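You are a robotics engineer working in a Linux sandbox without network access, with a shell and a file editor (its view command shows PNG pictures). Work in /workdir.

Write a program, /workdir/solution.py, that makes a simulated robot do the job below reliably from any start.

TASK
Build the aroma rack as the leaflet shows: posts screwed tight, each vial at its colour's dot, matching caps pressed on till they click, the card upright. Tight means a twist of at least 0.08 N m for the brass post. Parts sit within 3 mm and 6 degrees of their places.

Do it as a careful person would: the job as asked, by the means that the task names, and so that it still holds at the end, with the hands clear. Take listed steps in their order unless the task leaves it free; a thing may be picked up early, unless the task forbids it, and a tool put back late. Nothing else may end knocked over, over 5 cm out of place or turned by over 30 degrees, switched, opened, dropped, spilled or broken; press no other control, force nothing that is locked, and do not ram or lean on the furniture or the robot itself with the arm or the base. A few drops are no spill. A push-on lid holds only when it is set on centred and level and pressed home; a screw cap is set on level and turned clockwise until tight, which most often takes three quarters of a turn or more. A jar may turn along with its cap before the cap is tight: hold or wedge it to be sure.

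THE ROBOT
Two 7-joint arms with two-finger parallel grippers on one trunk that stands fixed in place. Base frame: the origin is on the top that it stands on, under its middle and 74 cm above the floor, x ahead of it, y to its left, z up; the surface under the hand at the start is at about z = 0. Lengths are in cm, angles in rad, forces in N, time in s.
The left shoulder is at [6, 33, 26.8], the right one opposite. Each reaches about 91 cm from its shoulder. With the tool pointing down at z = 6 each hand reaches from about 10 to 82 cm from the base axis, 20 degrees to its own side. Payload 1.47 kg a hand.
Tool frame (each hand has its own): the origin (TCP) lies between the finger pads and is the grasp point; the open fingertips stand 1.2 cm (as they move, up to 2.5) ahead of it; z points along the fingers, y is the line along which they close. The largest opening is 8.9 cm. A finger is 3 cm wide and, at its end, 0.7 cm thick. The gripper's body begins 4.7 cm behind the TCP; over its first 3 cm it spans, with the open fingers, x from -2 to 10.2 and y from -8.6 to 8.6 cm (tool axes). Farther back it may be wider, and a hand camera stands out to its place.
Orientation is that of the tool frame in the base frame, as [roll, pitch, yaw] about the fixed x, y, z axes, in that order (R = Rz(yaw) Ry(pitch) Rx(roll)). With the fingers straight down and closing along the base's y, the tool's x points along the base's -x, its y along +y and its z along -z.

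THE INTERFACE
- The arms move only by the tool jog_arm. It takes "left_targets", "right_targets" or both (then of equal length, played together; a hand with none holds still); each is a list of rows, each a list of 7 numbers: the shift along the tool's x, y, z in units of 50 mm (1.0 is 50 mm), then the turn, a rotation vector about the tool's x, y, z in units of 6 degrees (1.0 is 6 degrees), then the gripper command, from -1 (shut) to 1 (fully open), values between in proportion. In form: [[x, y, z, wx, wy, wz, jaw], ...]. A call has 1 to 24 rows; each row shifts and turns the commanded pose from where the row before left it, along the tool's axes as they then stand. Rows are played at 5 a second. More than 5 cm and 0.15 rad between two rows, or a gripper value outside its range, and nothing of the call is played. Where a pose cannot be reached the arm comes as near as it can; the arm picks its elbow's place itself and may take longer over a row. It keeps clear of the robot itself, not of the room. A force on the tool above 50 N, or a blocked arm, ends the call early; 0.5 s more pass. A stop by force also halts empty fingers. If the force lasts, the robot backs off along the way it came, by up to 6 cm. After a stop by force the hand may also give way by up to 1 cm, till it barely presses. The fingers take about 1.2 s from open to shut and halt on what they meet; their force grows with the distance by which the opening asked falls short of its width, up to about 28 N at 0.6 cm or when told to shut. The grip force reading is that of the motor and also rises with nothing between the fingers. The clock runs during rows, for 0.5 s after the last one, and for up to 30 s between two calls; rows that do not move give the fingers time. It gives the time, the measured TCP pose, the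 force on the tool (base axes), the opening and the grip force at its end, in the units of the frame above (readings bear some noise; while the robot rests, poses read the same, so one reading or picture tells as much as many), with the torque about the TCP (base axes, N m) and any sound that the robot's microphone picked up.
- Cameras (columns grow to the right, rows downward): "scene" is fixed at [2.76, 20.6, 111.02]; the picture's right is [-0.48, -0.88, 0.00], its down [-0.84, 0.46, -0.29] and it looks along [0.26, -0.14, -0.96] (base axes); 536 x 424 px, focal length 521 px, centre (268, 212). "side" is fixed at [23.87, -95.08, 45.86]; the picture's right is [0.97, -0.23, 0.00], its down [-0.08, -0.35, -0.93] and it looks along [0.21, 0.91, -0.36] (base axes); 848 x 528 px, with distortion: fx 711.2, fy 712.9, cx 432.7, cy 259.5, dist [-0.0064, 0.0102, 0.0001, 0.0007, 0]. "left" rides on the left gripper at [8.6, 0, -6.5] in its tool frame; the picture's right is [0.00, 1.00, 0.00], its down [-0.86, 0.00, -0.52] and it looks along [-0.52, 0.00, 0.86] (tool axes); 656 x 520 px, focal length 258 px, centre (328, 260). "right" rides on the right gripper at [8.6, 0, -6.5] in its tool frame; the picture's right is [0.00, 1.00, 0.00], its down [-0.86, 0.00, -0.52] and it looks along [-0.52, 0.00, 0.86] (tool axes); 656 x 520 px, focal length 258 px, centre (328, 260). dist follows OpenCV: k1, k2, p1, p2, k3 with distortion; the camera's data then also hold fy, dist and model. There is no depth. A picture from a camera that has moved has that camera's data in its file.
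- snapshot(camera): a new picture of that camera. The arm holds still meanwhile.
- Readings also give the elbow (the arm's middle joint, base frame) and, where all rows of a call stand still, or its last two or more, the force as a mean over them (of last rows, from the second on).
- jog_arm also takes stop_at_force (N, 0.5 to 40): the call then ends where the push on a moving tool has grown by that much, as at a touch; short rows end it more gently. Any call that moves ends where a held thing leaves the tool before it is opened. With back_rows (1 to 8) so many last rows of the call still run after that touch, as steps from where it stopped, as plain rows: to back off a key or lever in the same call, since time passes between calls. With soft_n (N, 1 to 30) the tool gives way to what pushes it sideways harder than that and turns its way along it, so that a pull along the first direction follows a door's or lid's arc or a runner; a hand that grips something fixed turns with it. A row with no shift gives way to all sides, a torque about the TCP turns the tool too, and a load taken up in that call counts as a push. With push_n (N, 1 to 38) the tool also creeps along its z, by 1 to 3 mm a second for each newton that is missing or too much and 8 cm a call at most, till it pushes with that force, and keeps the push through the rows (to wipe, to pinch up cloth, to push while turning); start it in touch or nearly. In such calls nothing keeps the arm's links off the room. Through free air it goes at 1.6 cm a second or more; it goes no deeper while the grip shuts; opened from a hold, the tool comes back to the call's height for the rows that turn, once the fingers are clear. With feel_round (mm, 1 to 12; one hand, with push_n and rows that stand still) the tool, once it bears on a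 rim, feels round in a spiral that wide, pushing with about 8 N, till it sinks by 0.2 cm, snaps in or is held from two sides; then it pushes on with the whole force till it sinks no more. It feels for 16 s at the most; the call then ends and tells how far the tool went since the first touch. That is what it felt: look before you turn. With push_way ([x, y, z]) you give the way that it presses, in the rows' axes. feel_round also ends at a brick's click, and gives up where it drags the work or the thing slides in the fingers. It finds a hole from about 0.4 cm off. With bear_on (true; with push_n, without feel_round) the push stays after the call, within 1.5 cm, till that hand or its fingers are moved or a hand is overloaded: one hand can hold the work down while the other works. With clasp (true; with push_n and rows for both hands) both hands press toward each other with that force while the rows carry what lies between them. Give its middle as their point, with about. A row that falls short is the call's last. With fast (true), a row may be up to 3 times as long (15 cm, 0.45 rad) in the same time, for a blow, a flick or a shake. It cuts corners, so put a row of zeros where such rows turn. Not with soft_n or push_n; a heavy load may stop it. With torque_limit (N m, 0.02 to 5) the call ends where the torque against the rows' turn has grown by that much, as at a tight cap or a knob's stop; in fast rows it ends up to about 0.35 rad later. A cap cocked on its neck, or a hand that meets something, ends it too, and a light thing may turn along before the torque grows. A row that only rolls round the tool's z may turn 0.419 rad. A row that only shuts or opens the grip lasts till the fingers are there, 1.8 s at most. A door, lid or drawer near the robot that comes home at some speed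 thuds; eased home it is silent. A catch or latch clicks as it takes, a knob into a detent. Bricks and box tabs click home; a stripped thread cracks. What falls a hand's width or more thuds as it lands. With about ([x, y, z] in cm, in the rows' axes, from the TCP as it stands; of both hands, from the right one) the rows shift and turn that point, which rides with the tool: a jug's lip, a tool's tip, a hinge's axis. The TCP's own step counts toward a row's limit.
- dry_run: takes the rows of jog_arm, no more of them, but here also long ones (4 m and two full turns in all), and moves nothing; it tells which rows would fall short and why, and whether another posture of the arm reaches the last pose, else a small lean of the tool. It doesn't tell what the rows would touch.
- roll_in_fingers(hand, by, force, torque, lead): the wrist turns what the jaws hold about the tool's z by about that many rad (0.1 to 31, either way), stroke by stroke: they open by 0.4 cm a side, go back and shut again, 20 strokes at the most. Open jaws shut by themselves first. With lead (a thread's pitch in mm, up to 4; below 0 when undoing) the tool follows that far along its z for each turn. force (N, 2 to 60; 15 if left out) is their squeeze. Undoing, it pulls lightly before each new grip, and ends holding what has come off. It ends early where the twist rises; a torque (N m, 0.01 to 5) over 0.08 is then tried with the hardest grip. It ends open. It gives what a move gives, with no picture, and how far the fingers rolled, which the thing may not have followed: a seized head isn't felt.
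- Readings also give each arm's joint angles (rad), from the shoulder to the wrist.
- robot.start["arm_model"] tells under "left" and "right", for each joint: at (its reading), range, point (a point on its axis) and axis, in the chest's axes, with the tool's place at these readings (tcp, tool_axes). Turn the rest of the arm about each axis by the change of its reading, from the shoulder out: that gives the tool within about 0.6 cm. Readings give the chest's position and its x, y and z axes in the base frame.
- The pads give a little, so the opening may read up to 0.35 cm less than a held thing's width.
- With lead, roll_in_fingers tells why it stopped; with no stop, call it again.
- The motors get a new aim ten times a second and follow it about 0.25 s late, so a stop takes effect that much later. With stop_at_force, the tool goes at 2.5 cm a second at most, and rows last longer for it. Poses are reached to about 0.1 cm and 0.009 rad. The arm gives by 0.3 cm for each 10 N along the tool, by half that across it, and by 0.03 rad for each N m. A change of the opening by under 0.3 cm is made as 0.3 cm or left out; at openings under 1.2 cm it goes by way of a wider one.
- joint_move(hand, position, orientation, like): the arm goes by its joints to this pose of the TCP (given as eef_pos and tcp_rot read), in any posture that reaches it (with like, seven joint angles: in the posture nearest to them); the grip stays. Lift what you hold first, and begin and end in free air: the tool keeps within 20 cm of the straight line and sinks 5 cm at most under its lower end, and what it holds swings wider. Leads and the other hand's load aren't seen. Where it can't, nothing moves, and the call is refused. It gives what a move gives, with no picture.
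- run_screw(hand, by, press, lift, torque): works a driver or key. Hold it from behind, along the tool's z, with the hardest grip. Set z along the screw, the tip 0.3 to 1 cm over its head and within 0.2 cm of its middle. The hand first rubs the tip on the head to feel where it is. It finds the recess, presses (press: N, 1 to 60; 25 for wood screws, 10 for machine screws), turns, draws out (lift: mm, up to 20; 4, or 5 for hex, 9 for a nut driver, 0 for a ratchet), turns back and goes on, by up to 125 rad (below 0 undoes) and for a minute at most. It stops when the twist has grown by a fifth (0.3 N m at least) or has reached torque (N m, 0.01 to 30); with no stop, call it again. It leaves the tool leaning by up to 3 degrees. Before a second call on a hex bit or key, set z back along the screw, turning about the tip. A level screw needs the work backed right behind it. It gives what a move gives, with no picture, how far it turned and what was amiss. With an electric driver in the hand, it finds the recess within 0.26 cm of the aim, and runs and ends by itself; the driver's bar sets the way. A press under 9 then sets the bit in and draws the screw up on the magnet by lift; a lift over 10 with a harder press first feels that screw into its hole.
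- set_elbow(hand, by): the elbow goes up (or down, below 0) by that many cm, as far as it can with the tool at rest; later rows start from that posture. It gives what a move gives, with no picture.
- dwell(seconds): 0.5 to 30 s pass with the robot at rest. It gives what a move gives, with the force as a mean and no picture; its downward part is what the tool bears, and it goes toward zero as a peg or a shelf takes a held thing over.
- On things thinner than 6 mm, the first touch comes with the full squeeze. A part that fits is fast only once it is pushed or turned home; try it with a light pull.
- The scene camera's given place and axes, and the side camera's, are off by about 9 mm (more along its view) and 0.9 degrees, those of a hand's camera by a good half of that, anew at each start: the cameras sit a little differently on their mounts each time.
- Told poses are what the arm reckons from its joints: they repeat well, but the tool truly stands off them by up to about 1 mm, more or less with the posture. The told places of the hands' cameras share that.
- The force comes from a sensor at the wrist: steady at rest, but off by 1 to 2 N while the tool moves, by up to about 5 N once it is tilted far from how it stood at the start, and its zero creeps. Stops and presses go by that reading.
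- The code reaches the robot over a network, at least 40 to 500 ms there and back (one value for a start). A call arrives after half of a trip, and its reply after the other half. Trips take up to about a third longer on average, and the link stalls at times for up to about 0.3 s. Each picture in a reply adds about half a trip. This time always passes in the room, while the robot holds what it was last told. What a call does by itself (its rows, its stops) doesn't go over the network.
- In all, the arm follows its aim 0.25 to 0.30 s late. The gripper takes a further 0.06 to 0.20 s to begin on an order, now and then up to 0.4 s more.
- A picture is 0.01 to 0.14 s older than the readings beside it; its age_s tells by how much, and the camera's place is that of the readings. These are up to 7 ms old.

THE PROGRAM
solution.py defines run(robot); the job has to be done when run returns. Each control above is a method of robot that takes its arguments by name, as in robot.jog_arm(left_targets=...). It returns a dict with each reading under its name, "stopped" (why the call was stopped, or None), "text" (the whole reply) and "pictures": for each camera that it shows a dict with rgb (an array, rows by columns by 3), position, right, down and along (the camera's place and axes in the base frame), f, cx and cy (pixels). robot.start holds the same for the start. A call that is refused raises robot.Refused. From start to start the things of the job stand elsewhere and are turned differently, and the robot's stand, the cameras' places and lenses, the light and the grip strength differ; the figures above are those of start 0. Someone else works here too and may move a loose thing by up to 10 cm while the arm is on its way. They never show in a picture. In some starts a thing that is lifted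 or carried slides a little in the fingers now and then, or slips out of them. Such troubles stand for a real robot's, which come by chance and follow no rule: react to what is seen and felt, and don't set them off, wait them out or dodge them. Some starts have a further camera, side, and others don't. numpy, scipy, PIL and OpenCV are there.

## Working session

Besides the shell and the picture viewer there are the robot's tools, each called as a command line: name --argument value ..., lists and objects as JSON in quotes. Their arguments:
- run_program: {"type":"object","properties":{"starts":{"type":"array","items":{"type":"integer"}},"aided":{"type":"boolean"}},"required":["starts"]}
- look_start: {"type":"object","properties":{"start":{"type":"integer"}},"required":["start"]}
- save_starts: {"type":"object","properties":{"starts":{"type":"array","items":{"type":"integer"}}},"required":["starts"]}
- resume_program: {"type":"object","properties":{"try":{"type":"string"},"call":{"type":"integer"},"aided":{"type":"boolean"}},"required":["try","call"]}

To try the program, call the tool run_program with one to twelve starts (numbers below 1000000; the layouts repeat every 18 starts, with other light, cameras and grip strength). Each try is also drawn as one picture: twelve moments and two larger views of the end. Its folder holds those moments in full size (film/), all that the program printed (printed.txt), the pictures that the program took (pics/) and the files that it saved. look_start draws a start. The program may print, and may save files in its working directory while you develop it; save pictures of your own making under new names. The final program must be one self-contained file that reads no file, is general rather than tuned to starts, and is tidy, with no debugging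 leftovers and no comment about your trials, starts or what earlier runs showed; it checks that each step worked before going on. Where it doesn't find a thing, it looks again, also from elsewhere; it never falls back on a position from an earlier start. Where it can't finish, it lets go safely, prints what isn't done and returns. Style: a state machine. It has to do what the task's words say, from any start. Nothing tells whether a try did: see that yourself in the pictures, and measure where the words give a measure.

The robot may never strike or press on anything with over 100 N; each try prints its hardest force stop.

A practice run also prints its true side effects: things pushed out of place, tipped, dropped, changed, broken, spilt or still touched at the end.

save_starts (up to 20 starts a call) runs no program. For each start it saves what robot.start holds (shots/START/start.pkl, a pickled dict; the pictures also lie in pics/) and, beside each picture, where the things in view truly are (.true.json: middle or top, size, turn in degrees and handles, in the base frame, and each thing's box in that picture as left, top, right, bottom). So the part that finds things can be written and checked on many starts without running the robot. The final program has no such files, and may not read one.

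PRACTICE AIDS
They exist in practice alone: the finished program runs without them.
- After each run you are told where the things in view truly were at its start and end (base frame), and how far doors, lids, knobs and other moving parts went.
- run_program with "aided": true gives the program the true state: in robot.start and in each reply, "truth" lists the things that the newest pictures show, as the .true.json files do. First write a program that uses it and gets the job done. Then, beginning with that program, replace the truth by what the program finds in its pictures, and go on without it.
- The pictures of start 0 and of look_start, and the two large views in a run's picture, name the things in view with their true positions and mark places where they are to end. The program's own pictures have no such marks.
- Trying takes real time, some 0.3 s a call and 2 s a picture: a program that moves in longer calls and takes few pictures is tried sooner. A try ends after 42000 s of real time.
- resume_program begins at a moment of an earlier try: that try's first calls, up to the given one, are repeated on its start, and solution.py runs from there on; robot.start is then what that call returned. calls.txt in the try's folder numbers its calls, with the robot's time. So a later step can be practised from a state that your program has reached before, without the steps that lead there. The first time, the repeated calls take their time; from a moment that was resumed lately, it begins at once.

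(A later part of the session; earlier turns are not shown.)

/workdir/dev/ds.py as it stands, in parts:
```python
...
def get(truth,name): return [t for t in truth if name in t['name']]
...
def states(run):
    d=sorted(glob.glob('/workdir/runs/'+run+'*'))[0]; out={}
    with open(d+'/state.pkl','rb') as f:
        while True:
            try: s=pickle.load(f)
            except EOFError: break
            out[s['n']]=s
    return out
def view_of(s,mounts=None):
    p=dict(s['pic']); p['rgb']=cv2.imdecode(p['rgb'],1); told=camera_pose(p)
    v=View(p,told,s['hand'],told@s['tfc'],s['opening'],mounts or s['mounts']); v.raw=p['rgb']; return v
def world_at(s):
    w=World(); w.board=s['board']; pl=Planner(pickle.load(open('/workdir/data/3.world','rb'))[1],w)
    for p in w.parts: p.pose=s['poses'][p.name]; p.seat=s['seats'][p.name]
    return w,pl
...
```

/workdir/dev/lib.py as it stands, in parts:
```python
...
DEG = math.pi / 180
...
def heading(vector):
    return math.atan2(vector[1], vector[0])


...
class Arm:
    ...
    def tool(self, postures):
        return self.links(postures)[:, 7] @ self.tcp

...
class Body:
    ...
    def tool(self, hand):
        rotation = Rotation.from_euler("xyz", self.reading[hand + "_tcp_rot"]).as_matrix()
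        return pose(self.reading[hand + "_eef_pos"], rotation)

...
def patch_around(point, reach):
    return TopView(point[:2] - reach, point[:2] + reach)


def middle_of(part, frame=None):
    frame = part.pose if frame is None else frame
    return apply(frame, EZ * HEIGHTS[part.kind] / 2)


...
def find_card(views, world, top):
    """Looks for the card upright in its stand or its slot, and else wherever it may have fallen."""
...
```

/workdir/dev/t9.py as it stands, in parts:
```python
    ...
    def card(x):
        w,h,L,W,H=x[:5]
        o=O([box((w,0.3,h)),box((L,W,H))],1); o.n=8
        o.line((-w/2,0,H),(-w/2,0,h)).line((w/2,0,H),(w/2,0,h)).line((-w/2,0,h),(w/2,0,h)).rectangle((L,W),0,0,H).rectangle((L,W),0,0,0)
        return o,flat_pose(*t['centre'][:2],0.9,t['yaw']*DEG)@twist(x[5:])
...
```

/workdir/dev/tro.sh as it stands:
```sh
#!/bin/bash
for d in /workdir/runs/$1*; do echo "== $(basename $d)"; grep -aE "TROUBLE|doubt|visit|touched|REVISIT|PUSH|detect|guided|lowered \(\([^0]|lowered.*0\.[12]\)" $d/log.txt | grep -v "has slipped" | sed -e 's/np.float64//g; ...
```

```bash
cd /workdir; sed -n '/END/,$p' runs/049_start470/log.txt | sed -e 's/right joints allow.*//; s/left joints allow.*//; s/; the commanded.*//; s/  */ /g; s/^\[\([0-9]*\) [0-9]*s /[\1 /' | cut -c1-170 | awk '!/in hand/ || NR<22' | head -90
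```

```text
[532 p152] END 
[536 p153] confirm card 0.92 [-0.06 0.09 0. ] | err [-0.08 -0.07 0.09] tilt 1 est 0.9
[539 p154] confirm card 0.84 [-0.02 0.08 -0.01] | err [-0.09 0.01 0.08] tilt 1 est 0.8
[541 p154] grip 0.26 24.70 [ 0.41 -2.25 0.56] 
[542 p155] in hand 0.83 [ 0. -0.07 0. ] [ 0.17 -0.01 -0.11] 0.26 | err [-0.12 0.02 0.09] tilt 1 est 0.8 true in hand [-0.06 -0.08 3.54]
[545 p156] in hand 0.78 [-0. -0. 0.02] [ 0.01 -0. 0.01] 0.26 | err [-0.03 -0. 0.1 ] tilt 1 est 0.8 true in hand [-0.06 -0.02 3.59]
[548 p156] DROP 0.00 [ 40.17 -25.78 6.02] [([35.4, -25.7, 1.7], -90.0, 98, [0.9, 2.4])] 
[554 p158] PLAN card seat left 2.91 0.40 0.38 6.00 
[557 p159] confirm card 0.81 [0.04 0.03 0. ] | err [0.02 0.01 0.21] tilt 98 est 96.8
[560 p160] confirm card 0.79 [ 0.01 0.01 -0.03] | err [0.03 0.02 0.17] tilt 98 est 97.0
[562 p160] grip 7.01 27.60 [ 0.17 -1.87 1.5 ] 
[563 p161] in hand 0.81 [ 0.03 -0.12 0.02] [ 0.19 -0.05 -0.2 ] 7.01 | err [ 0.05 -0.05 0.16] tilt 98 est 96.7 true in hand [ 1.88 -0.02 2.63]
[566 p162] in hand 0.47 [-0.01 -0. 0.03] [ 0.02 -0.07 -0.02] 7.01 | err [ 0.02 -0.02 0.19] tilt 98 est 96.6 true in hand [ 1.9 -0.02 2.68]
[570 p163] in hand 0.69 [-0.14 0. -0.06] [-0. 0.13 0.02] 7.01 | err [-0.04 0.02 0.18] tilt 1 est 0.4 true in hand [1.89 0.03 2.59]
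[571 p163] gauged -0.06 
[574 p164] in hand 0.70 [ 0.07 -0. 0.01] [ 0. 0.14 -0. ] 7.01 | err [-0.05 -0.03 0.17] tilt 1 est 0.6 true in hand [1.89 0.01 2.57]
[574 p164] confirm base 0.26 [-0.05 -0.04 0.01] | err [-0.13 -0.1 -0.49] tilt 0 est 0.3
[576 p164] lowered (0.0, 0.0) [0.06 0.07 1.13] [ 0.1 -1.8 2.1] 
[577 p165] in hand 0.75 [ 0.01 -0. -0.01] [ 0.01 0.12 -0.01] 7.01 | err [-0.05 0. 0.17] tilt 1 est 0.4 true in hand [1.91 0.04 2.54]
[580 p165] lowered (0.1, 0.0) [-0.06 -0.03 1.12] [-0.3 -1.8 1.7] 
[581 p166] in hand 0.73 [ 0. -0. -0.01] [ 0.01 0.12 -0.01] 7.01 | err [-0.08 -0.08 0.15] tilt 1 est 0.4 true in hand [ 1.9 -0.06 2.53]
[584 p166] lowered (-0.1, 0.0) [ 0.05 -0.04 1.12] [-0.6 -1.6 1.7] 
[588 p167] lowered (0.0, 0.1) [-0.01 0.08 1.12] [-0.2 -2. 1.4] 
[592 p168] lowered (-0.0, -0.1) [-0.01 -0.03 1.11] [-0.4 -1.7 1.7] 
[596 p169] lowered (0.2, 0.0) [0.04 0.02 1.13] [-0.1 -1.4 2. ] 
[600 p170] lowered (-0.2, 0.0) [-0.01 0.03 1.13] [-0.4 -1.4 1.8] 
[604 p171] lowered (0.0, 0.2) [-0.02 -0.03 1.15] [ 0. -1.6 1.8] 
[608 p172] lowered (-0.0, -0.2) [-0.01 -0.05 1.12] [-0.2 -1.3 1.7] 
[612 p173] lowered (0.14, 0.14) [0.06 0.02 1.09] [-0.1 -1.6 1.9] 
[616 p174] lowered (-0.14, -0.14) [-0.05 0.06 1.15] [ 0.1 -1.9 1.4] 
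[620 p175] lowered (-0.14, 0.14) [ 0.01 -0.01 1.08] [ 0.1 -2.1 1.7] 
[624 p176] lowered (0.14, -0.14) [-0. -0.03 1.11] [ 0. -1.8 1.2] 
[628 p177] lowered (0.3, 0.0) [-0.03 0. 1.1 ] [-0.2 -1.7 1.9] 
[632 p178] lowered (-0.3, 0.0) [ 0.03 -0.01 1.17] [ 0.1 -1.9 1.5] 
[636 p179] lowered (0.0, 0.3) [-0. 0.01 1.14] [-0.1 -1.7 2.2] 
[640 p180] lowered (-0.0, -0.3) [-0.02 -0. 1.14] [-0.5 -1.7 1.4] 
[642 p181] TROUBLE insert the card does not go down to its place 
[649 p182] lowered (0.0, 0.0) [ 0. 0.01 -0.14] [ 0.3 -2.5 1.9] 
[652 p183] confirm card 0.90 [ 0.04 -0.02 -0.02] | err [-0.03 -0. 0.13] tilt 98 est 97.2
[658 p185] confirm base 0.68 [ 0.05 0.05 -0. ] | err [-0.08 -0.04 -0.49] tilt 0 est 0.3
[658 p185] PLAN card seat left 3.04 0.00 0.90 6.00 
[661 p186] confirm card 0.91 [-0.02 0.01 0. ] | err [-0.04 0.01 0.13] tilt 98 est 97.3
[664 p187] confirm card 0.91 [-0.01 0. -0.04] | err [-0.06 0.01 0.08] tilt 98 est 97.4
[667 p187] grip 7.01 27.90 [ 0.26 -1.52 2.72] 
[676 p190] gauged -0.09 
[679 p191] confirm base 0.55 [-0.01 -0.03 -0. ] | err [-0.08 -0.07 -0.5 ] tilt 0 est 0.3
[681 p191] lowered (0.0, 0.0) [-0.11 -0.01 1.06] [ 1. -2. 1.] 
[685 p192] lowered (0.1, 0.0) [-0.03 -0.02 1.09] [ 1.3 -1.5 1.5] 
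[689 p193] lowered (-0.1, 0.0) [-0. 0.08 0.98] [ 1.4 -2.3 0.6] 
[693 p194] lowered (0.0, 0.1) [-0.03 -0.04 -0.09] [ 1.3 -2. 1. ] 
[696 p195] seated card 0.64 | err [-0.34 -0.05 0.09] tilt 5 est 0.3
[696 p195] lean 4.74 | err [0.04 0.03 0.08] tilt 5 est 5.1
[696 p195] TROUBLE verify the card leans in its slot 
[705 p197] confirm card 0.43 [ 0.24 0.05 -0. ] | err [-0.09 -0. 0.09] tilt 5 est 0.3
[705 p197] REVISIT card 
[710 p198] confirm card 0.45 [ 0.05 -0.08 0. ] | err [-0.05 -0.09 0.09] tilt 5 est 0.3
[713 p199] confirm card 0.41 [ 0.01 0.05 -0. ] | err [-0.04 -0.03 0.09] tilt 5 est 0.3
[715 p199] TROUBLE steady the right hand was stopped: stopped in row 19 (right hand): the force on the tool changed by as much as was asked
[717 p199] REVISIT card 
[720 p200] confirm card 0.41 [-0.1 0. -0. ] | err [ 0.06 -0.03 0.09] tilt 5 est 0.3
[723 p201] confirm card 0.42 [-0.05 -0.06 -0. ] | err [ 0. -0.09 0.09] tilt 5 est 0.4
[725 p201] TROUBLE steady the right hand was stopped: stopped in row 11 (right hand): the force on the tool changed by as much as was asked
[727 p201] REVISIT card 
[730 p202] doubt base 0.07 | err [ 8.22 3.23 -0.4 ] tilt 3 est 0.3
[730 p202] confirm card 0.12 [-0.01 0.17 0. ] | err [ 0.09 -0.02 -0.21] tilt 9 est 0.4
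[730 p202] TROUBLE revisit the card is not at its place 
[736 p204] confirm base 0.08 [-0.07 -0.03 0. ] | err [ 8.15 3.2 -0.39] tilt 3 est 0.3
[907 p255] TROUBLE locate the base is nowhere to be seen 
[910 p255] END False 
```

```bash
cd /workdir; f(){ sed -e 's/right joints allow.*//; s/left joints allow.*//; s/; the commanded.*//; s/  */ /g; s/^\[\([0-9]*\) [0-9]*s p\([0-9]*\)\]/\2/' runs/049_start$1/log.txt | awk -v a=$2 -v b=$3 '$1>=a && $1<=b' | cut -c1-165; }; f 482 200 210; echo; f 482 281 300 | grep -v "in hand"; echo; f 482 405 420; echo; f 480 161 163; echo; f 469 242 256; cd dev; python - <<'E'
from ds import *
for run,ps in (('049_start470',(160,163,164,170,190,192,194)),('049_start482',(203,204,208,210))):
    S=states(run)
    for p in ps:
        s=S[p]; c=get(s['truth'],'card'); b=get(s['truth'],'base'); P=s['poses']['card'] if not s['load'] else view_of(s).tool@s['load'][1]
        print(run,p,[(t['yaw'],t['centre'],t['foot_top_z']) for t in c],[t['yaw'] for t in b],'est yaw %.1f base %.1f'%(heading(P[:3,0])/DEG,heading(s['poses']['base'][:3,0])/DEG),'x up %.2f'%(P[2,0]/DEG))
for run,p in (('049_start480',163),('049_start482',420)):
    S=states(run); print(S[p]['poses']['card'])
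E
```

```text
200 in hand 0.90 [-0. -0. 0.01] [ 0.01 -0.04 -0. ] 0.25 | err [ 0.02 -0.08 0.17] tilt 0 est 0.4 true in hand [-0.1 0.06 3.56]
200 DROP 0.01 [ 39.44 -26.65 8.58] [([39.0, -26.0, 5.4], 91.0, 2, [0.9, 9.9])] 
202 PLAN card seat right 0.97 0.00 0.48 6.00 
203 confirm card 0.60 [-0.07 0.22 -0.03] | err [ 0.18 -0.89 0.01] tilt 2 est 0.3
204 confirm card 0.54 [ 0.02 -0.09 -0. ] | err [ 0.05 -0.98 0. ] tilt 2 est 2.2
204 grip 0.28 24.50 [ 1.49 -0.09 -0.05] 
205 in hand 0.54 [ 0.02 -0.09 0. ] [ 0.62 0.02 -0.12] 0.28 | err [-0.02 -1. -0.1 ] tilt 1 est 1.6 true in hand [0.97 0.02 3.45]
206 in hand 0.57 [ 0. -0.01 0.02] [ 0.12 0.02 -0. ] 0.25 | err [-0.01 -1.01 -0.15] tilt 0 est 0.9 true in hand [ 1. -0.01 3.42]
207 in hand 0.58 [ 0. -0.01 0.02] [0.11 0.02 0.01] 0.25 | err [-0.04 -0.93 -0.14] tilt 0 est 0.3 true in hand [ 0.9 -0.01 3.4 ]
207 confirm base 0.82 [ 0.06 -0.01 0. ] | err [ 0.08 -0.03 -0.49] tilt 0 est 0.3
207 gauged -0.29 
208 in hand 0.63 [ 0. -0.01 0.01] [ 0.1 0.02 -0.02] 0.25 | err [-0.02 -0.95 0.17] tilt 1 est 0.3 true in hand [ 0.9 -0.02 3.44]
208 confirm base 0.51 [-0.01 0.02 -0. ] | err [ 0.07 -0.01 -0.49] tilt 0 est 0.3
208 lowered (0.0, 0.0) [0.03 0.03 1.18] [-0.9 -0.3 0.1] 
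209 in hand 0.65 [ 0. -0.01 0.01] [ 0.07 0.01 -0. ] 0.25 | err [-0.01 -0.99 0.1 ] tilt 1 est 0.4 true in hand [ 0.96 -0.01 3.41]
209 lowered (0.1, 0.0) [ 0.02 -0.04 1.2 ] [-0.7 -1.1 0.5] 
210 in hand 0.68 [ 0. -0.01 0.01] [ 0.06 0.01 -0. ] 0.25 | err [-0.03 -0.96 0.13] tilt 1 est 0.5 true in hand [ 0.94 -0.01 3.43]
210 lowered (-0.1, 0.0) [-0.01 0.06 1.16] [-0.7 0. 0.6] 

281 TROUBLE insert the card does not go down to its place 
282 lowered (0.0, 0.0) [-0.01 -0.03 1.19] [-0.6 0.3 0.7] 
283 lowered (0.1, 0.0) [0.09 0.02 1.15] [0.1 0.4 0.1] 
284 lowered (-0.1, 0.0) [-0.1 0. 1.11] [-0.1 0.4 -0.5] 
285 lowered (0.0, 0.1) [ 0.01 -0.03 1.16] [-0.2 0.1 0.3] 
286 lowered (-0.0, -0.1) [ 0.03 -0.03 1.09] [-0.5 0.6 -0.7] 
287 lowered (0.2, 0.0) [0.01 0. 1.16] [-0.3 0.2 0.5] 
288 lowered (-0.2, 0.0) [0.06 0.03 1.14] [-0.4 0.4 0.4] 
289 lowered (0.0, 0.2) [-0.04 -0.04 1.16] [-0.1 0.5 0.5] 
290 lowered (-0.0, -0.2) [ 0. -0.02 1.18] [-0.5 0.4 0.6] 
291 lowered (0.14, 0.14) [ 0.04 -0.02 1.14] [0.1 0.2 0.3] 
292 lowered (-0.14, -0.14) [ 0.03 -0.02 -0.04] [ 0.7 0.4 -0.1] 
293 confirm card 0.65 [-0.09 -0.26 -0. ] | err [-0.06 -0.62 -0. ] tilt 5 est 4.2
295 confirm base 0.71 [ 0.12 -0.07 0. ] | err [-0.01 -0. -0.49] tilt 0 est 0.2
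295 PLAN card seat left 3.41 0.75 0.65 6.00 
296 confirm card 0.62 [0.09 0.21 0.01] | err [ 0.02 -0.41 0. ] tilt 5 est 4.5
297 confirm card 0.74 [-0.01 0.25 -0. ] | err [ 0.01 -0.16 -0. ] tilt 5 est 4.4
297 grip 0.28 24.70 [-0.04 0.04 -0.3 ] 
300 confirm base 0.35 [-0.07 -0.05 -0. ] | err [-0.08 -0.05 -0.49] tilt 0 est 0.2
300 gauged -0.13 

405 in hand 0.86 [-0. -0. 0.] [ 0.02 -0.01 -0.04] 0.25 | err [ 0.03 -0.13 0.1 ] tilt 2 est 2.3 true in hand [-0.1 0.03 3.48]
405 DROP 0.35 [ 33.73 -21.29 8.46] [([33.6, -21.4, 5.4], 108.0, 1, [0.9, 9.9])] 
420 TROUBLE push the card cannot be gripped 
420 END False 

161 in hand 0.69 [0. 0.01 0.01] [-0.05 0.05 -0.02] 0.26 | err [ 0.01 -0.02 1.21] tilt 0 est 0.1 true in hand [-0.72 -0.04 4.92]
161 DROP 0.92 [ 21.1 -23.46 10.55] [([20.9, -23.1, 7.6], 89.0, 1, [3.1, 12.1])] 
163 TROUBLE push the card cannot be gripped 
163 END False 

242 in hand 0.90 [-0. 0.01 -0. ] [-0.03 -0.02 0.08] 0.24 | err [ 0.03 -0.14 0.1 ] tilt 1 est 0.4 true in hand [-0.07 -0.01 3.52]
242 DROP 0.61 [33.01 -1.26 10.06] [([31.9, -1.0, 5.1], 99.0, 23, [0.9, 9.3])] 
244 PUSH card right -2.73 [7. 0. 0.] 
245 confirm card 0.69 [ 0.08 0.16 -0.02] | err [0.07 0.1 0.06] tilt 23 est 22.5
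245 pushed 1.00 [ 7.01 -0.09 -4.72] [0.3 0. 0.1] 
247 confirm card 0.11 [ 0.08 0.26 -0.01] | err [6.98 0.14 0.07] tilt 23 est 22.5
256 TROUBLE push the card cannot be gripped 
256 END False 
049_start470 160 [(-90.0, [35.4, -25.7, 1.7], [0.9, 2.4])] [-90.0] est yaw -90.2 base -89.8 x up 0.52
049_start470 163 [(-90.0, [21.0, -12.5, 19.8], [15.3, 24.3])] [-90.0] est yaw -89.3 base -89.8 x up -0.39
049_start470 164 [(-91.0, [20.6, -12.4, 9.7], [5.2, 14.2])] [-90.0] est yaw -89.7 base -89.8 x up 0.08
049_start470 170 [(-92.0, [20.5, -12.5, 8.8], [4.3, 13.3])] [-90.0] est yaw -90.7 base -90.8 x up 0.31
049_start470 190 [(90.0, [20.7, -12.4, 19.8], [15.2, 24.3])] [-90.0] est yaw 89.8 base -89.8 x up 0.36
049_start470 192 [(90.0, [20.7, -12.5, 8.8], [4.3, 13.3])] [-90.0] est yaw 90.4 base -89.6 x up -0.09
049_start470 194 [(90.0, [20.9, -12.4, 8.7], [4.2, 13.2])] [-90.0] est yaw 90.4 base -89.6 x up -0.10
049_start482 203 [(91.0, [39.0, -26.0, 5.4], [0.9, 9.9])] [-90.0] est yaw -89.6 base -89.7 x up -0.03
049_start482 204 [(91.0, [39.0, -26.0, 5.4], [0.9, 9.9])] [-90.0] est yaw -89.4 base -89.7 x up 0.02
049_start482 208 [(91.0, [19.8, -12.4, 9.6], [5.1, 14.1])] [-90.0] est yaw -89.7 base -89.9 x up 0.03
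049_start482 210 [(91.0, [19.8, -12.3, 8.8], [4.3, 13.3])] [-90.0] est yaw -90.2 base -90.0 x up 0.19
None
None
```

```bash
cd /workdir; cat src/f_see.py; cd dev; cat > t75.py <<'E'
from ds import *
for run,ps in (('049_start480',(162,163)),('049_start482',(406,407)),('049_start482',(419,420)),('049_start469',(243,244)),('049_start478',(194,195))):
    S=states(run); w,pl=world_at(S[ps[-1]]); V=[view_of(S[p]) for p in ps]; t=[t for p in ps for t in get(S[p]['truth'],'card')]
    w.card.pose=None; c=np.array(t[0]['centre']) if t else None
    f=find_card(V,w,patch_around(c,20)) if t else None
    print(run,ps,t[:1],None if f is None else (middle_of(w.card,f),f[:3,1],f[:3,2]))
E
python t75.py
```

```text
# ---------------------------------------------------------------------------------------------
# Pictures, and fitting the parts' outlines to their edges
# ---------------------------------------------------------------------------------------------

CHANNEL_WEIGHTS = np.array([1.0, 1.5, 1.5], np.float32)
CLEAR_EDGE = 2.0
# Each colour's hue in degrees, and the chroma from which it stands out from wood and board.
HUES = {"red": (23, 9), "yellow": (93, 24), "green": (150, 3), "purple": (-50, 6)}
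# How far, in cm, one round after the other of a fit looks for edges.
CLOSE = (0.15, 0.1, 0.06, 0.05, 0.05)
NEAR = (0.4, 0.3, 0.2) + CLOSE
WIDE = (1.2, 1.0, 0.8, 0.6, 0.5) + NEAR


def finger_solids(opening):
    """What the gripper hides of its own camera's picture, in the tool frame."""
    tip, pad = reach_of_tips(opening), opening / 2
    solids = [box((8.0, 30, 6), z=-10.5)]
    for side in (-1, 1):
        solids += [box((3.3, 0.95, 2.0), 0, side * (pad + 0.35), tip - 1.85),
                   box((3.5, 1.6, 4.0), 0, side * (pad + 0.65), tip - 5.3),
                   box((4.2, 6.5, 5.0), 0, side * (pad + 2.6), tip - 8.9)]
    return solids


class View:
    """A hand camera's picture; mounts holds what is known of how each camera sits off its place."""

    def __init__(self, picture, told, hand, tool, opening, mounts):
        self.told, self.hand, self.tool, self.mounts = told, hand, tool, mounts
        self.focus = float(picture["f"])
        self.centre = np.array([picture["cx"], picture["cy"]], float) - 0.5
        rgb = cv2.GaussianBlur(np.asarray(picture["rgb"])[:, :, :3].astype(np.float32) / 255, (0, 0), 0.7)
        self.lab = cv2.cvtColor(rgb, cv2.COLOR_RGB2Lab) * CHANNEL_WEIGHTS
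        self.warmth = np.log((rgb[..., 0] + rgb[..., 1] + 0.06) / (2 * rgb[..., 2] + 0.06)).astype(np.float16)
        self.size, self.known = np.array(rgb.shape[1::-1]), {}
        self.fingers = [solid.moved(tool) for solid in finger_solids(opening)]
        pixels = np.mgrid[:self.size[0]:8, :self.size[1]:8].T
        rays = np.dstack([(pixels - self.centre) / self.focus, np.ones(pixels.shape[:2])])
        clear = self.shows(apply(self.frame, 40 * rays.reshape(-1, 3)), border=-1).reshape(pixels.shape[:2])
        self.clear = cv2.erode(clear.astype(np.float32), None)

    @property
    def frame(self):
        return self.told @ self.mounts[self.hand]

    def likeness(self, colour):
        """How much each pixel looks like the colour, from 0 to 1."""
        if colour not in self.known:
            self.known[colour] = (255 * np.clip(np.min(self.colour_tests(colour), 0), 0, 1) + 0.5).astype(np.uint8)
        return self.known[colour] * np.float32(1 / 255)

    def colour_tests(self, colour):
        """Images that all reach 1 where a pixel has the colour."""
        light, a, b = cv2.split(self.lab / CHANNEL_WEIGHTS)
        warmth = self.warmth.astype(np.float32)
        if colour == "warm":
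            return [warmth + 0.3]
        if colour == "brass":
            usual = np.median(warmth[::8, ::8][(self.clear > 0) & (b[::8, ::8] > np.percentile(b[::8, ::8], 30))])
            return [(warmth - usual - 0.12) / 0.3, (b - 1.3 * np.abs(a)) / 5]
        if colour == "speckled":
            return [np.sqrt(np.abs(cv2.cornerMinEigenVal(light, 7))) / 2 - 0.25]
        if colour == "black":
            return [(7 - b) / 4, (b + 14) / 4, (8 - np.abs(a)) / 4, (62 - light) / 15]
        hue, least = HUES[colour]
        cos, sin = math.cos(hue * DEG), math.sin(hue * DEG)
        return [(a * cos + b * sin - 1.5 * np.abs(b * cos - a * sin) - least) / 10]

    def project(self, points):
        local = apply(inverse(self.frame), points)
        return self.centre + self.focus * local[..., :2] / np.maximum(local[..., 2:], 0.1)

    def shows(self, points, solids=(), border=4):
        pixels, eye = self.project(points), self.frame[:3, 3]
        shown = ((pixels > border) & (pixels < self.size - 1 - border)).all(-1)
        for solid in near_sight((*solids, *self.fingers), points[shown], eye) if shown.any() else ():
            shown[shown] = ~solid.hides(points[shown], eye)
        return shown

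    @staticmethod
    def read(image, pixels):
        """The image's values at a two-dimensional array of pixels."""
        return cv2.remap(image, pixels.astype(np.float32), None, cv2.INTER_LINEAR, borderMode=cv2.BORDER_REPLICATE)

    def edges(self, points, tangents, reach):
        """Looks across each stretch of outline: its normal, and the offset and strength of the edge."""
        pixels = self.project(points)
        along = unit(self.project(points + 0.01 * tangents) - pixels)
        across = along[:, ::-1] * (1, -1)
        steps = np.arange(-math.ceil(reach) - 2, math.ceil(reach) + 2.1, 0.5)
        line = pixels[:, None] + steps[:, None] * across[:, None]
        profile = sum(self.read(self.lab, line + shift * along[:, None]) for shift in (-1.2, 0, 1.2)) / 3
        slope = np.linalg.norm(profile[:, 4:] - profile[:, :-4], axis=-1) / 2
        before, middle, after = slope[:, :-2], slope[:, 1:-1], slope[:, 2:]
        offsets = steps[3:-3] + 0.25 * (after - before) / np.maximum(2 * middle - before - after, 1e-6)
        strength = middle ** 2 / (middle ** 2 + CLEAR_EDGE ** 2) * np.sqrt(middle / (slope.max(1)[:, None] + 1e-6))
        strength *= (middle >= before) & (middle > after)
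        best = np.argmax(strength * np.exp(-(steps[3:-3] / reach) ** 2), 1)
        rows = np.arange(len(points))
        return across, np.clip(offsets[rows, best], -reach - 1, reach + 1), strength[rows, best]


class Outline:
    """The edges of a shape, as points with tangents; those of round sides depend on the eye."""

    def __init__(self, solids, spacing):
        self.solids, self.spacing = solids, spacing
        self.points, self.tangents, self.sides = np.zeros((0, 3)), np.zeros((0, 3)), []

    def add(self, points, tangents):
        self.points = np.vstack([self.points, points])
        self.tangents = np.vstack([self.tangents, np.broadcast_to(tangents, np.shape(points))])
        return self

    def spread(self, start, end):
        count = max(1, round(length(end - start) / self.spacing))
        return start + (np.arange(count)[:, None] + 0.5) / count * (end - start)

    def line(self, start, end):
        start, end = np.array(start, float), np.array(end, float)
        return self.add(self.spread(start, end), unit(end - start))

    def rectangle(self, size, x, y, z):
        corners = np.array([(-1, -1, 0), (1, -1, 0), (1, 1, 0), (-1, 1, 0)]) * (size[0] / 2, size[1] / 2, 0)
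        for start, end in zip(corners, np.roll(corners, 1, 0)):
            self.line(start + (x, y, z), end + (x, y, z))
        return self

    def uprights(self, size):
        for x, y in itertools.product((-size[0] / 2, size[0] / 2), (-size[1] / 2, size[1] / 2)):
            self.line((x, y, 0), (x, y, size[2]))
        return self.rectangle(size, 0, 0, 0)

    def circles(self, radius, xs, y, z):
        count = max(10, round(2 * math.pi * radius / min(self.spacing, 0.45)))
        outward = np.array([level(angle) for angle in np.arange(count) * 2 * math.pi / count])
        for x in xs:
            self.add(radius * outward + (x, y, z), np.cross(EZ, outward))
        return self

    def drum(self, radius, low, high, ends=(0, 1)):
        self.sides.append((radius, self.spread(low * EZ, high * EZ)))
        for end in ends:
            self.circles(radius, [0], 0, (low, high)[end])
        return self

    def joined(self, other, shift):
        """This outline together with another, which is shifted."""
        both = Outline(self.solids + [solid.moved(pose(shift)) for solid in other.solids], self.spacing)
        return both.add(self.points, self.tangents).add(other.points + shift, other.tangents)

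    def seen(self, frame, view, hiders=()):
        """The points and tangents, in the base frame, that the view shows of the shape."""
        points, tangents = [self.points], [self.tangents]
        eye = apply(inverse(frame), view.frame[:3, 3])
        for radius, axis in self.sides:
            if length(eye[:2]) > 1.5 * radius:
                for side in (-1, 1):
                    points.append(axis + radius * level(heading(eye) + side * math.acos(radius / length(eye[:2]))))
                    tangents.append(np.tile(EZ, (len(axis), 1)))
        points, tangents = apply(frame, np.vstack(points)), np.vstack(tangents) @ frame[:3, :3].T
        shown = view.shows(points, [*hiders, *(solid.moved(frame) for solid in self.solids)])
        return points[shown], tangents[shown]


def board_outline():
    outline = Outline([], 1.0).rectangle(BOARD, 0, 0, BOARD_TOP)
    for x, y in BOARD_RINGS:
        outline.circles(RING_RADIUS, [x], y, BOARD_TOP + RING_HEIGHT)
    return outline


def dotted_card_outline():
    outline = Outline(SHAPES["card"], 0.3).rectangle(CARD, 0, 0, CARD[2]).uprights(CARD)
    outward = np.array([turn(EY * angle * DEG) @ EX for angle in range(0, 360, 36)])
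    for dot, face in itertools.product(CARD_DOTS, (1, -1)):
        outline.add(dot * (face, face, 1) + CARD_DOT_RADIUS * outward, np.cross(EY, outward))
    return outline


OUTLINES = {
    "board": board_outline(),
    "base": Outline(SHAPES["base"], 0.8).rectangle(BASE, 0, 0, BASE[2])
    .circles(HOLE_RADIUS, ROW_X + HOLES, ROW_Y, BASE[2]).circles(DOT_RIM_RADIUS, ROW_X + HOLES, DOT_Y, DOT_Z)
    .circles(DOT_RADIUS, ROW_X + HOLES, DOT_Y, DOT_Z).rectangle(HOLDER, SLOT_X, ROW_Y, BASE[2] + HOLDER[2]),
    "rail": Outline(SHAPES["rail"], 0.6).rectangle(RAIL, 0, 0, RAIL[2]).circles(HOLE_RADIUS, HOLES, 0, RAIL[2])
    .circles(PIN_HOLE_RADIUS, (-PIN_HOLE_X, PIN_HOLE_X), 0, RAIL[2]),
    "card": Outline(SHAPES["card"], 0.3).rectangle(CARD, 0, 0, CARD[2]).uprights(CARD),
    "dotted card": dotted_card_outline(),
    "post": Outline(SHAPES["post"], 0.2).drum(POST_RADIUS, 0, POST_SHOULDER)
    .drum(PIN_RADIUS, POST_SHOULDER, PIN_TOP, []).circles(0.2, [0], 0, POST_LENGTH),
    "vial": Outline(SHAPES["vial"], 0.2).drum(VIAL_RADIUS, *BAND).drum(STOPPER_RADIUS, *STOPPER),
    "cap": Outline(SHAPES["cap"], 0.2).drum(CAP_RADIUS, 0, CAP_RIM),
    "open cap": Outline(SHAPES["cap"], 0.2).drum(CAP_RADIUS, 0, CAP_RIM).circles(CAP_BORE, [0], 0, 0)}
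OUTLINES["rack"] = OUTLINES["base"].joined(OUTLINES["rail"], (ROW_X, ROW_Y, BASE[2] + POST_SHOULDER))


def fit(outline, frame, views, doubt, reaches=NEAR, pivot=None, hiders=(), calibrate=None):
    """Moves an outline onto the edges in the views; gives its pose.

    doubt says how far the pose may be off along and about the axes of the pivot.  With calibrate,
    the doubt of the cameras' mounts, these are corrected as well.
    """
    pivot = pose(frame[:3, 3]) if pivot is None else pivot
    mounts = views[0].mounts
    hands = sorted({view.hand for view in views}) if calibrate is not None else []
    prior = np.concatenate([doubt] + [calibrate] * len(hands)) ** -2.0
    total = np.concatenate([np.zeros(6)] + [[*mounts[h][:3, 3], *turn_vector(mounts[h][:3, :3])] for h in hands])
    in_pivot = inverse(pivot) @ frame
    for distance in reaches:
        normal, pull = np.diag(prior), -prior * total
        for view in views:
            points, tangents = outline.seen(frame, view, hiders)
            if len(points) < 4:
                continue
            camera = view.frame
            local = apply(inverse(camera), points)
            reach = float(np.clip(distance * view.focus / local[:, 2].mean(), 1.5, 20))
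            across, offsets, strength = view.edges(points, tangents, reach)
            slope = np.column_stack([across, -(across * local[:, :2]).sum(1) / local[:, 2]])
            slope *= view.focus / local[:, 2:]
            turned = slope @ camera[:3, :3].T @ pivot[:3, :3]
            rows = np.zeros((len(points), len(prior)))
            rows[:, :6] = np.hstack([turned, np.cross(apply(inverse(pivot), points) - total[:3], turned)])
            if hands:
                first = 6 + 6 * hands.index(view.hand)
                rows[:, first:first + 6] = -np.hstack([slope, np.cross(local, slope)])
            weights = strength / (1 + (2 * offsets / reach) ** 2) / (0.6 * reach) ** 2
            normal += rows.T @ (weights[:, None] * rows)
            pull += rows.T @ (weights * offsets)
        total = total + np.linalg.solve(normal, pull)
        frame = pivot @ twist(total[:6]) @ in_pivot
        for index, hand in enumerate(hands, 1):
            mounts[hand] = twist(total[6 * index:6 * index + 6])
    return frame


def support(outline, frame, views, hiders=()):
    """How well edges bear out the outline, from 0 to 1, and in how many whole views' worth."""
    found, count = 0.0, 0
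    for view in views:
        points, tangents = outline.seen(frame, view, hiders)
        if len(points) >= 4:
            _, offsets, strength = view.edges(points, tangents, 2.0)
            found += (strength * np.exp(-offsets ** 2 / 2)).sum()
            count += len(points)
    return found / max(count, 1), count / len(outline.points)
049_start480 (162, 163) [{'name': 'key card', 'centre': [20.9, -23.1, 7.6], 'size': [7.0, 0.3, 9.0], 'yaw': 89.0, 'tilt': 1, 'foot_top_z': [3.1, 12.1]}] (array([ 16.3 , -21.89,   0.56]), array([0.06, 0.24, 0.97]), array([-0.97,  0.25,  0.  ]))
049_start482 (406, 407) [{'name': 'key card', 'centre': [33.6, -21.4, 5.4], 'size': [7.0, 0.3, 9.0], 'yaw': 108.0, 'tilt': 1, 'foot_top_z': [0.9, 9.9]}] None
049_start482 (419, 420) [{'name': 'key card', 'centre': [33.6, -21.4, 5.4], 'size': [7.0, 0.3, 9.0], 'yaw': 108.0, 'tilt': 1, 'foot_top_z': [0.9, 9.9]}] None
049_start469 (243, 244) [{'name': 'key card', 'centre': [31.9, -1.0, 5.1], 'size': [7.0, 0.3, 9.0], 'yaw': 99.0, 'tilt': 23, 'foot_top_z': [0.9, 9.3]}] None
049_start478 (194, 195) [{'name': 'key card', 'centre': [27.5, -4.8, 3.7], 'size': [7.0, 0.3, 9.0], 'yaw': -20.0, 'tilt': 90, 'foot_top_z': [0.9, 6.6]}] (array([27.75, -4.83,  4.01]), array([ 0.62, -0.22,  0.76]), array([ 0.34,  0.94, -0.  ]))
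```

```bash
cd /workdir; ls; ls src dev data | head -150; wc -l src/*.py
```

```text
data
dev
pics
runs
shots
solution.py
src
start0
v
data:
0.cal
0.pkl
0.world
1.cal
1.pkl
1.world
10.cal
10.pkl
10.world
108.cal
108.pkl
11.cal
11.pkl
11.world
115.cal
115.pkl
12.cal
12.pkl
12.world
13.cal
13.pkl
13.world
14.cal
14.pkl
14.world
15.cal
15.pkl
15.world
16.cal
16.pkl
16.world
17.cal
17.pkl
17.world
2.cal
2.pkl
2.world
3.cal
3.pkl
3.world
4.cal
4.pkl
4.world
5.cal
5.pkl
5.world
6.cal
6.pkl
6.world
7.cal
7.pkl
7.world
8.cal
8.pkl
8.world
9.cal
9.pkl
9.world
colours.pkl
final_045.py
final_047.py
src_030
src_044
src_047

dev:
__pycache__
_a.txt
_b.txt
_e.py
_p.py
_tail.py
build.sh
bycall.py
crops.py
ds.py
ed.py
end.py
geo.py
grips.py
last.py
lib.py
log.sh
mk.py
mkres.py
mkres2.py
note.py
p10.py
p11.py
p12.py
p13.py
p14.py
p15.py
p2.py
p3.py
p4.py
p5.py
p6.py
p7.py
p8.py
p9.py
probe.py
slides.py
sol_021.py
strip.py
t1.py
t10.py
t11.py
t12.py
t13.py
t14.py
t15.py
t16.py
t17.py
t18.py
t19.py
t2.py
t20.py
t21.py
t22.py
t23.py
t24.py
t25.py
t26.py
t27.py
t28.py
t29.py
t3.py
t30.py
t31.py
t32.py
t33.py
t34.py
t35.py
t36.py
t37.py
t38.py
t39.py
t4.py
t40.py
t41.py
t42.py
t43.py
t44.py
t45.py
t46.py
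t47.py
t48.py
t49.py
   127 src/a_head.py
   127 src/b_arm.py
   240 src/c_world.py
   181 src/d_plan.py
   141 src/e_body.py
   250 src/f_see.py
   471 src/g_find.py
   236 src/h_eyes.py
   339 src/i_grip.py
   230 src/j_hands.py
   149 src/k_fit.py
   229 src/z_job.py
  2720 total
```

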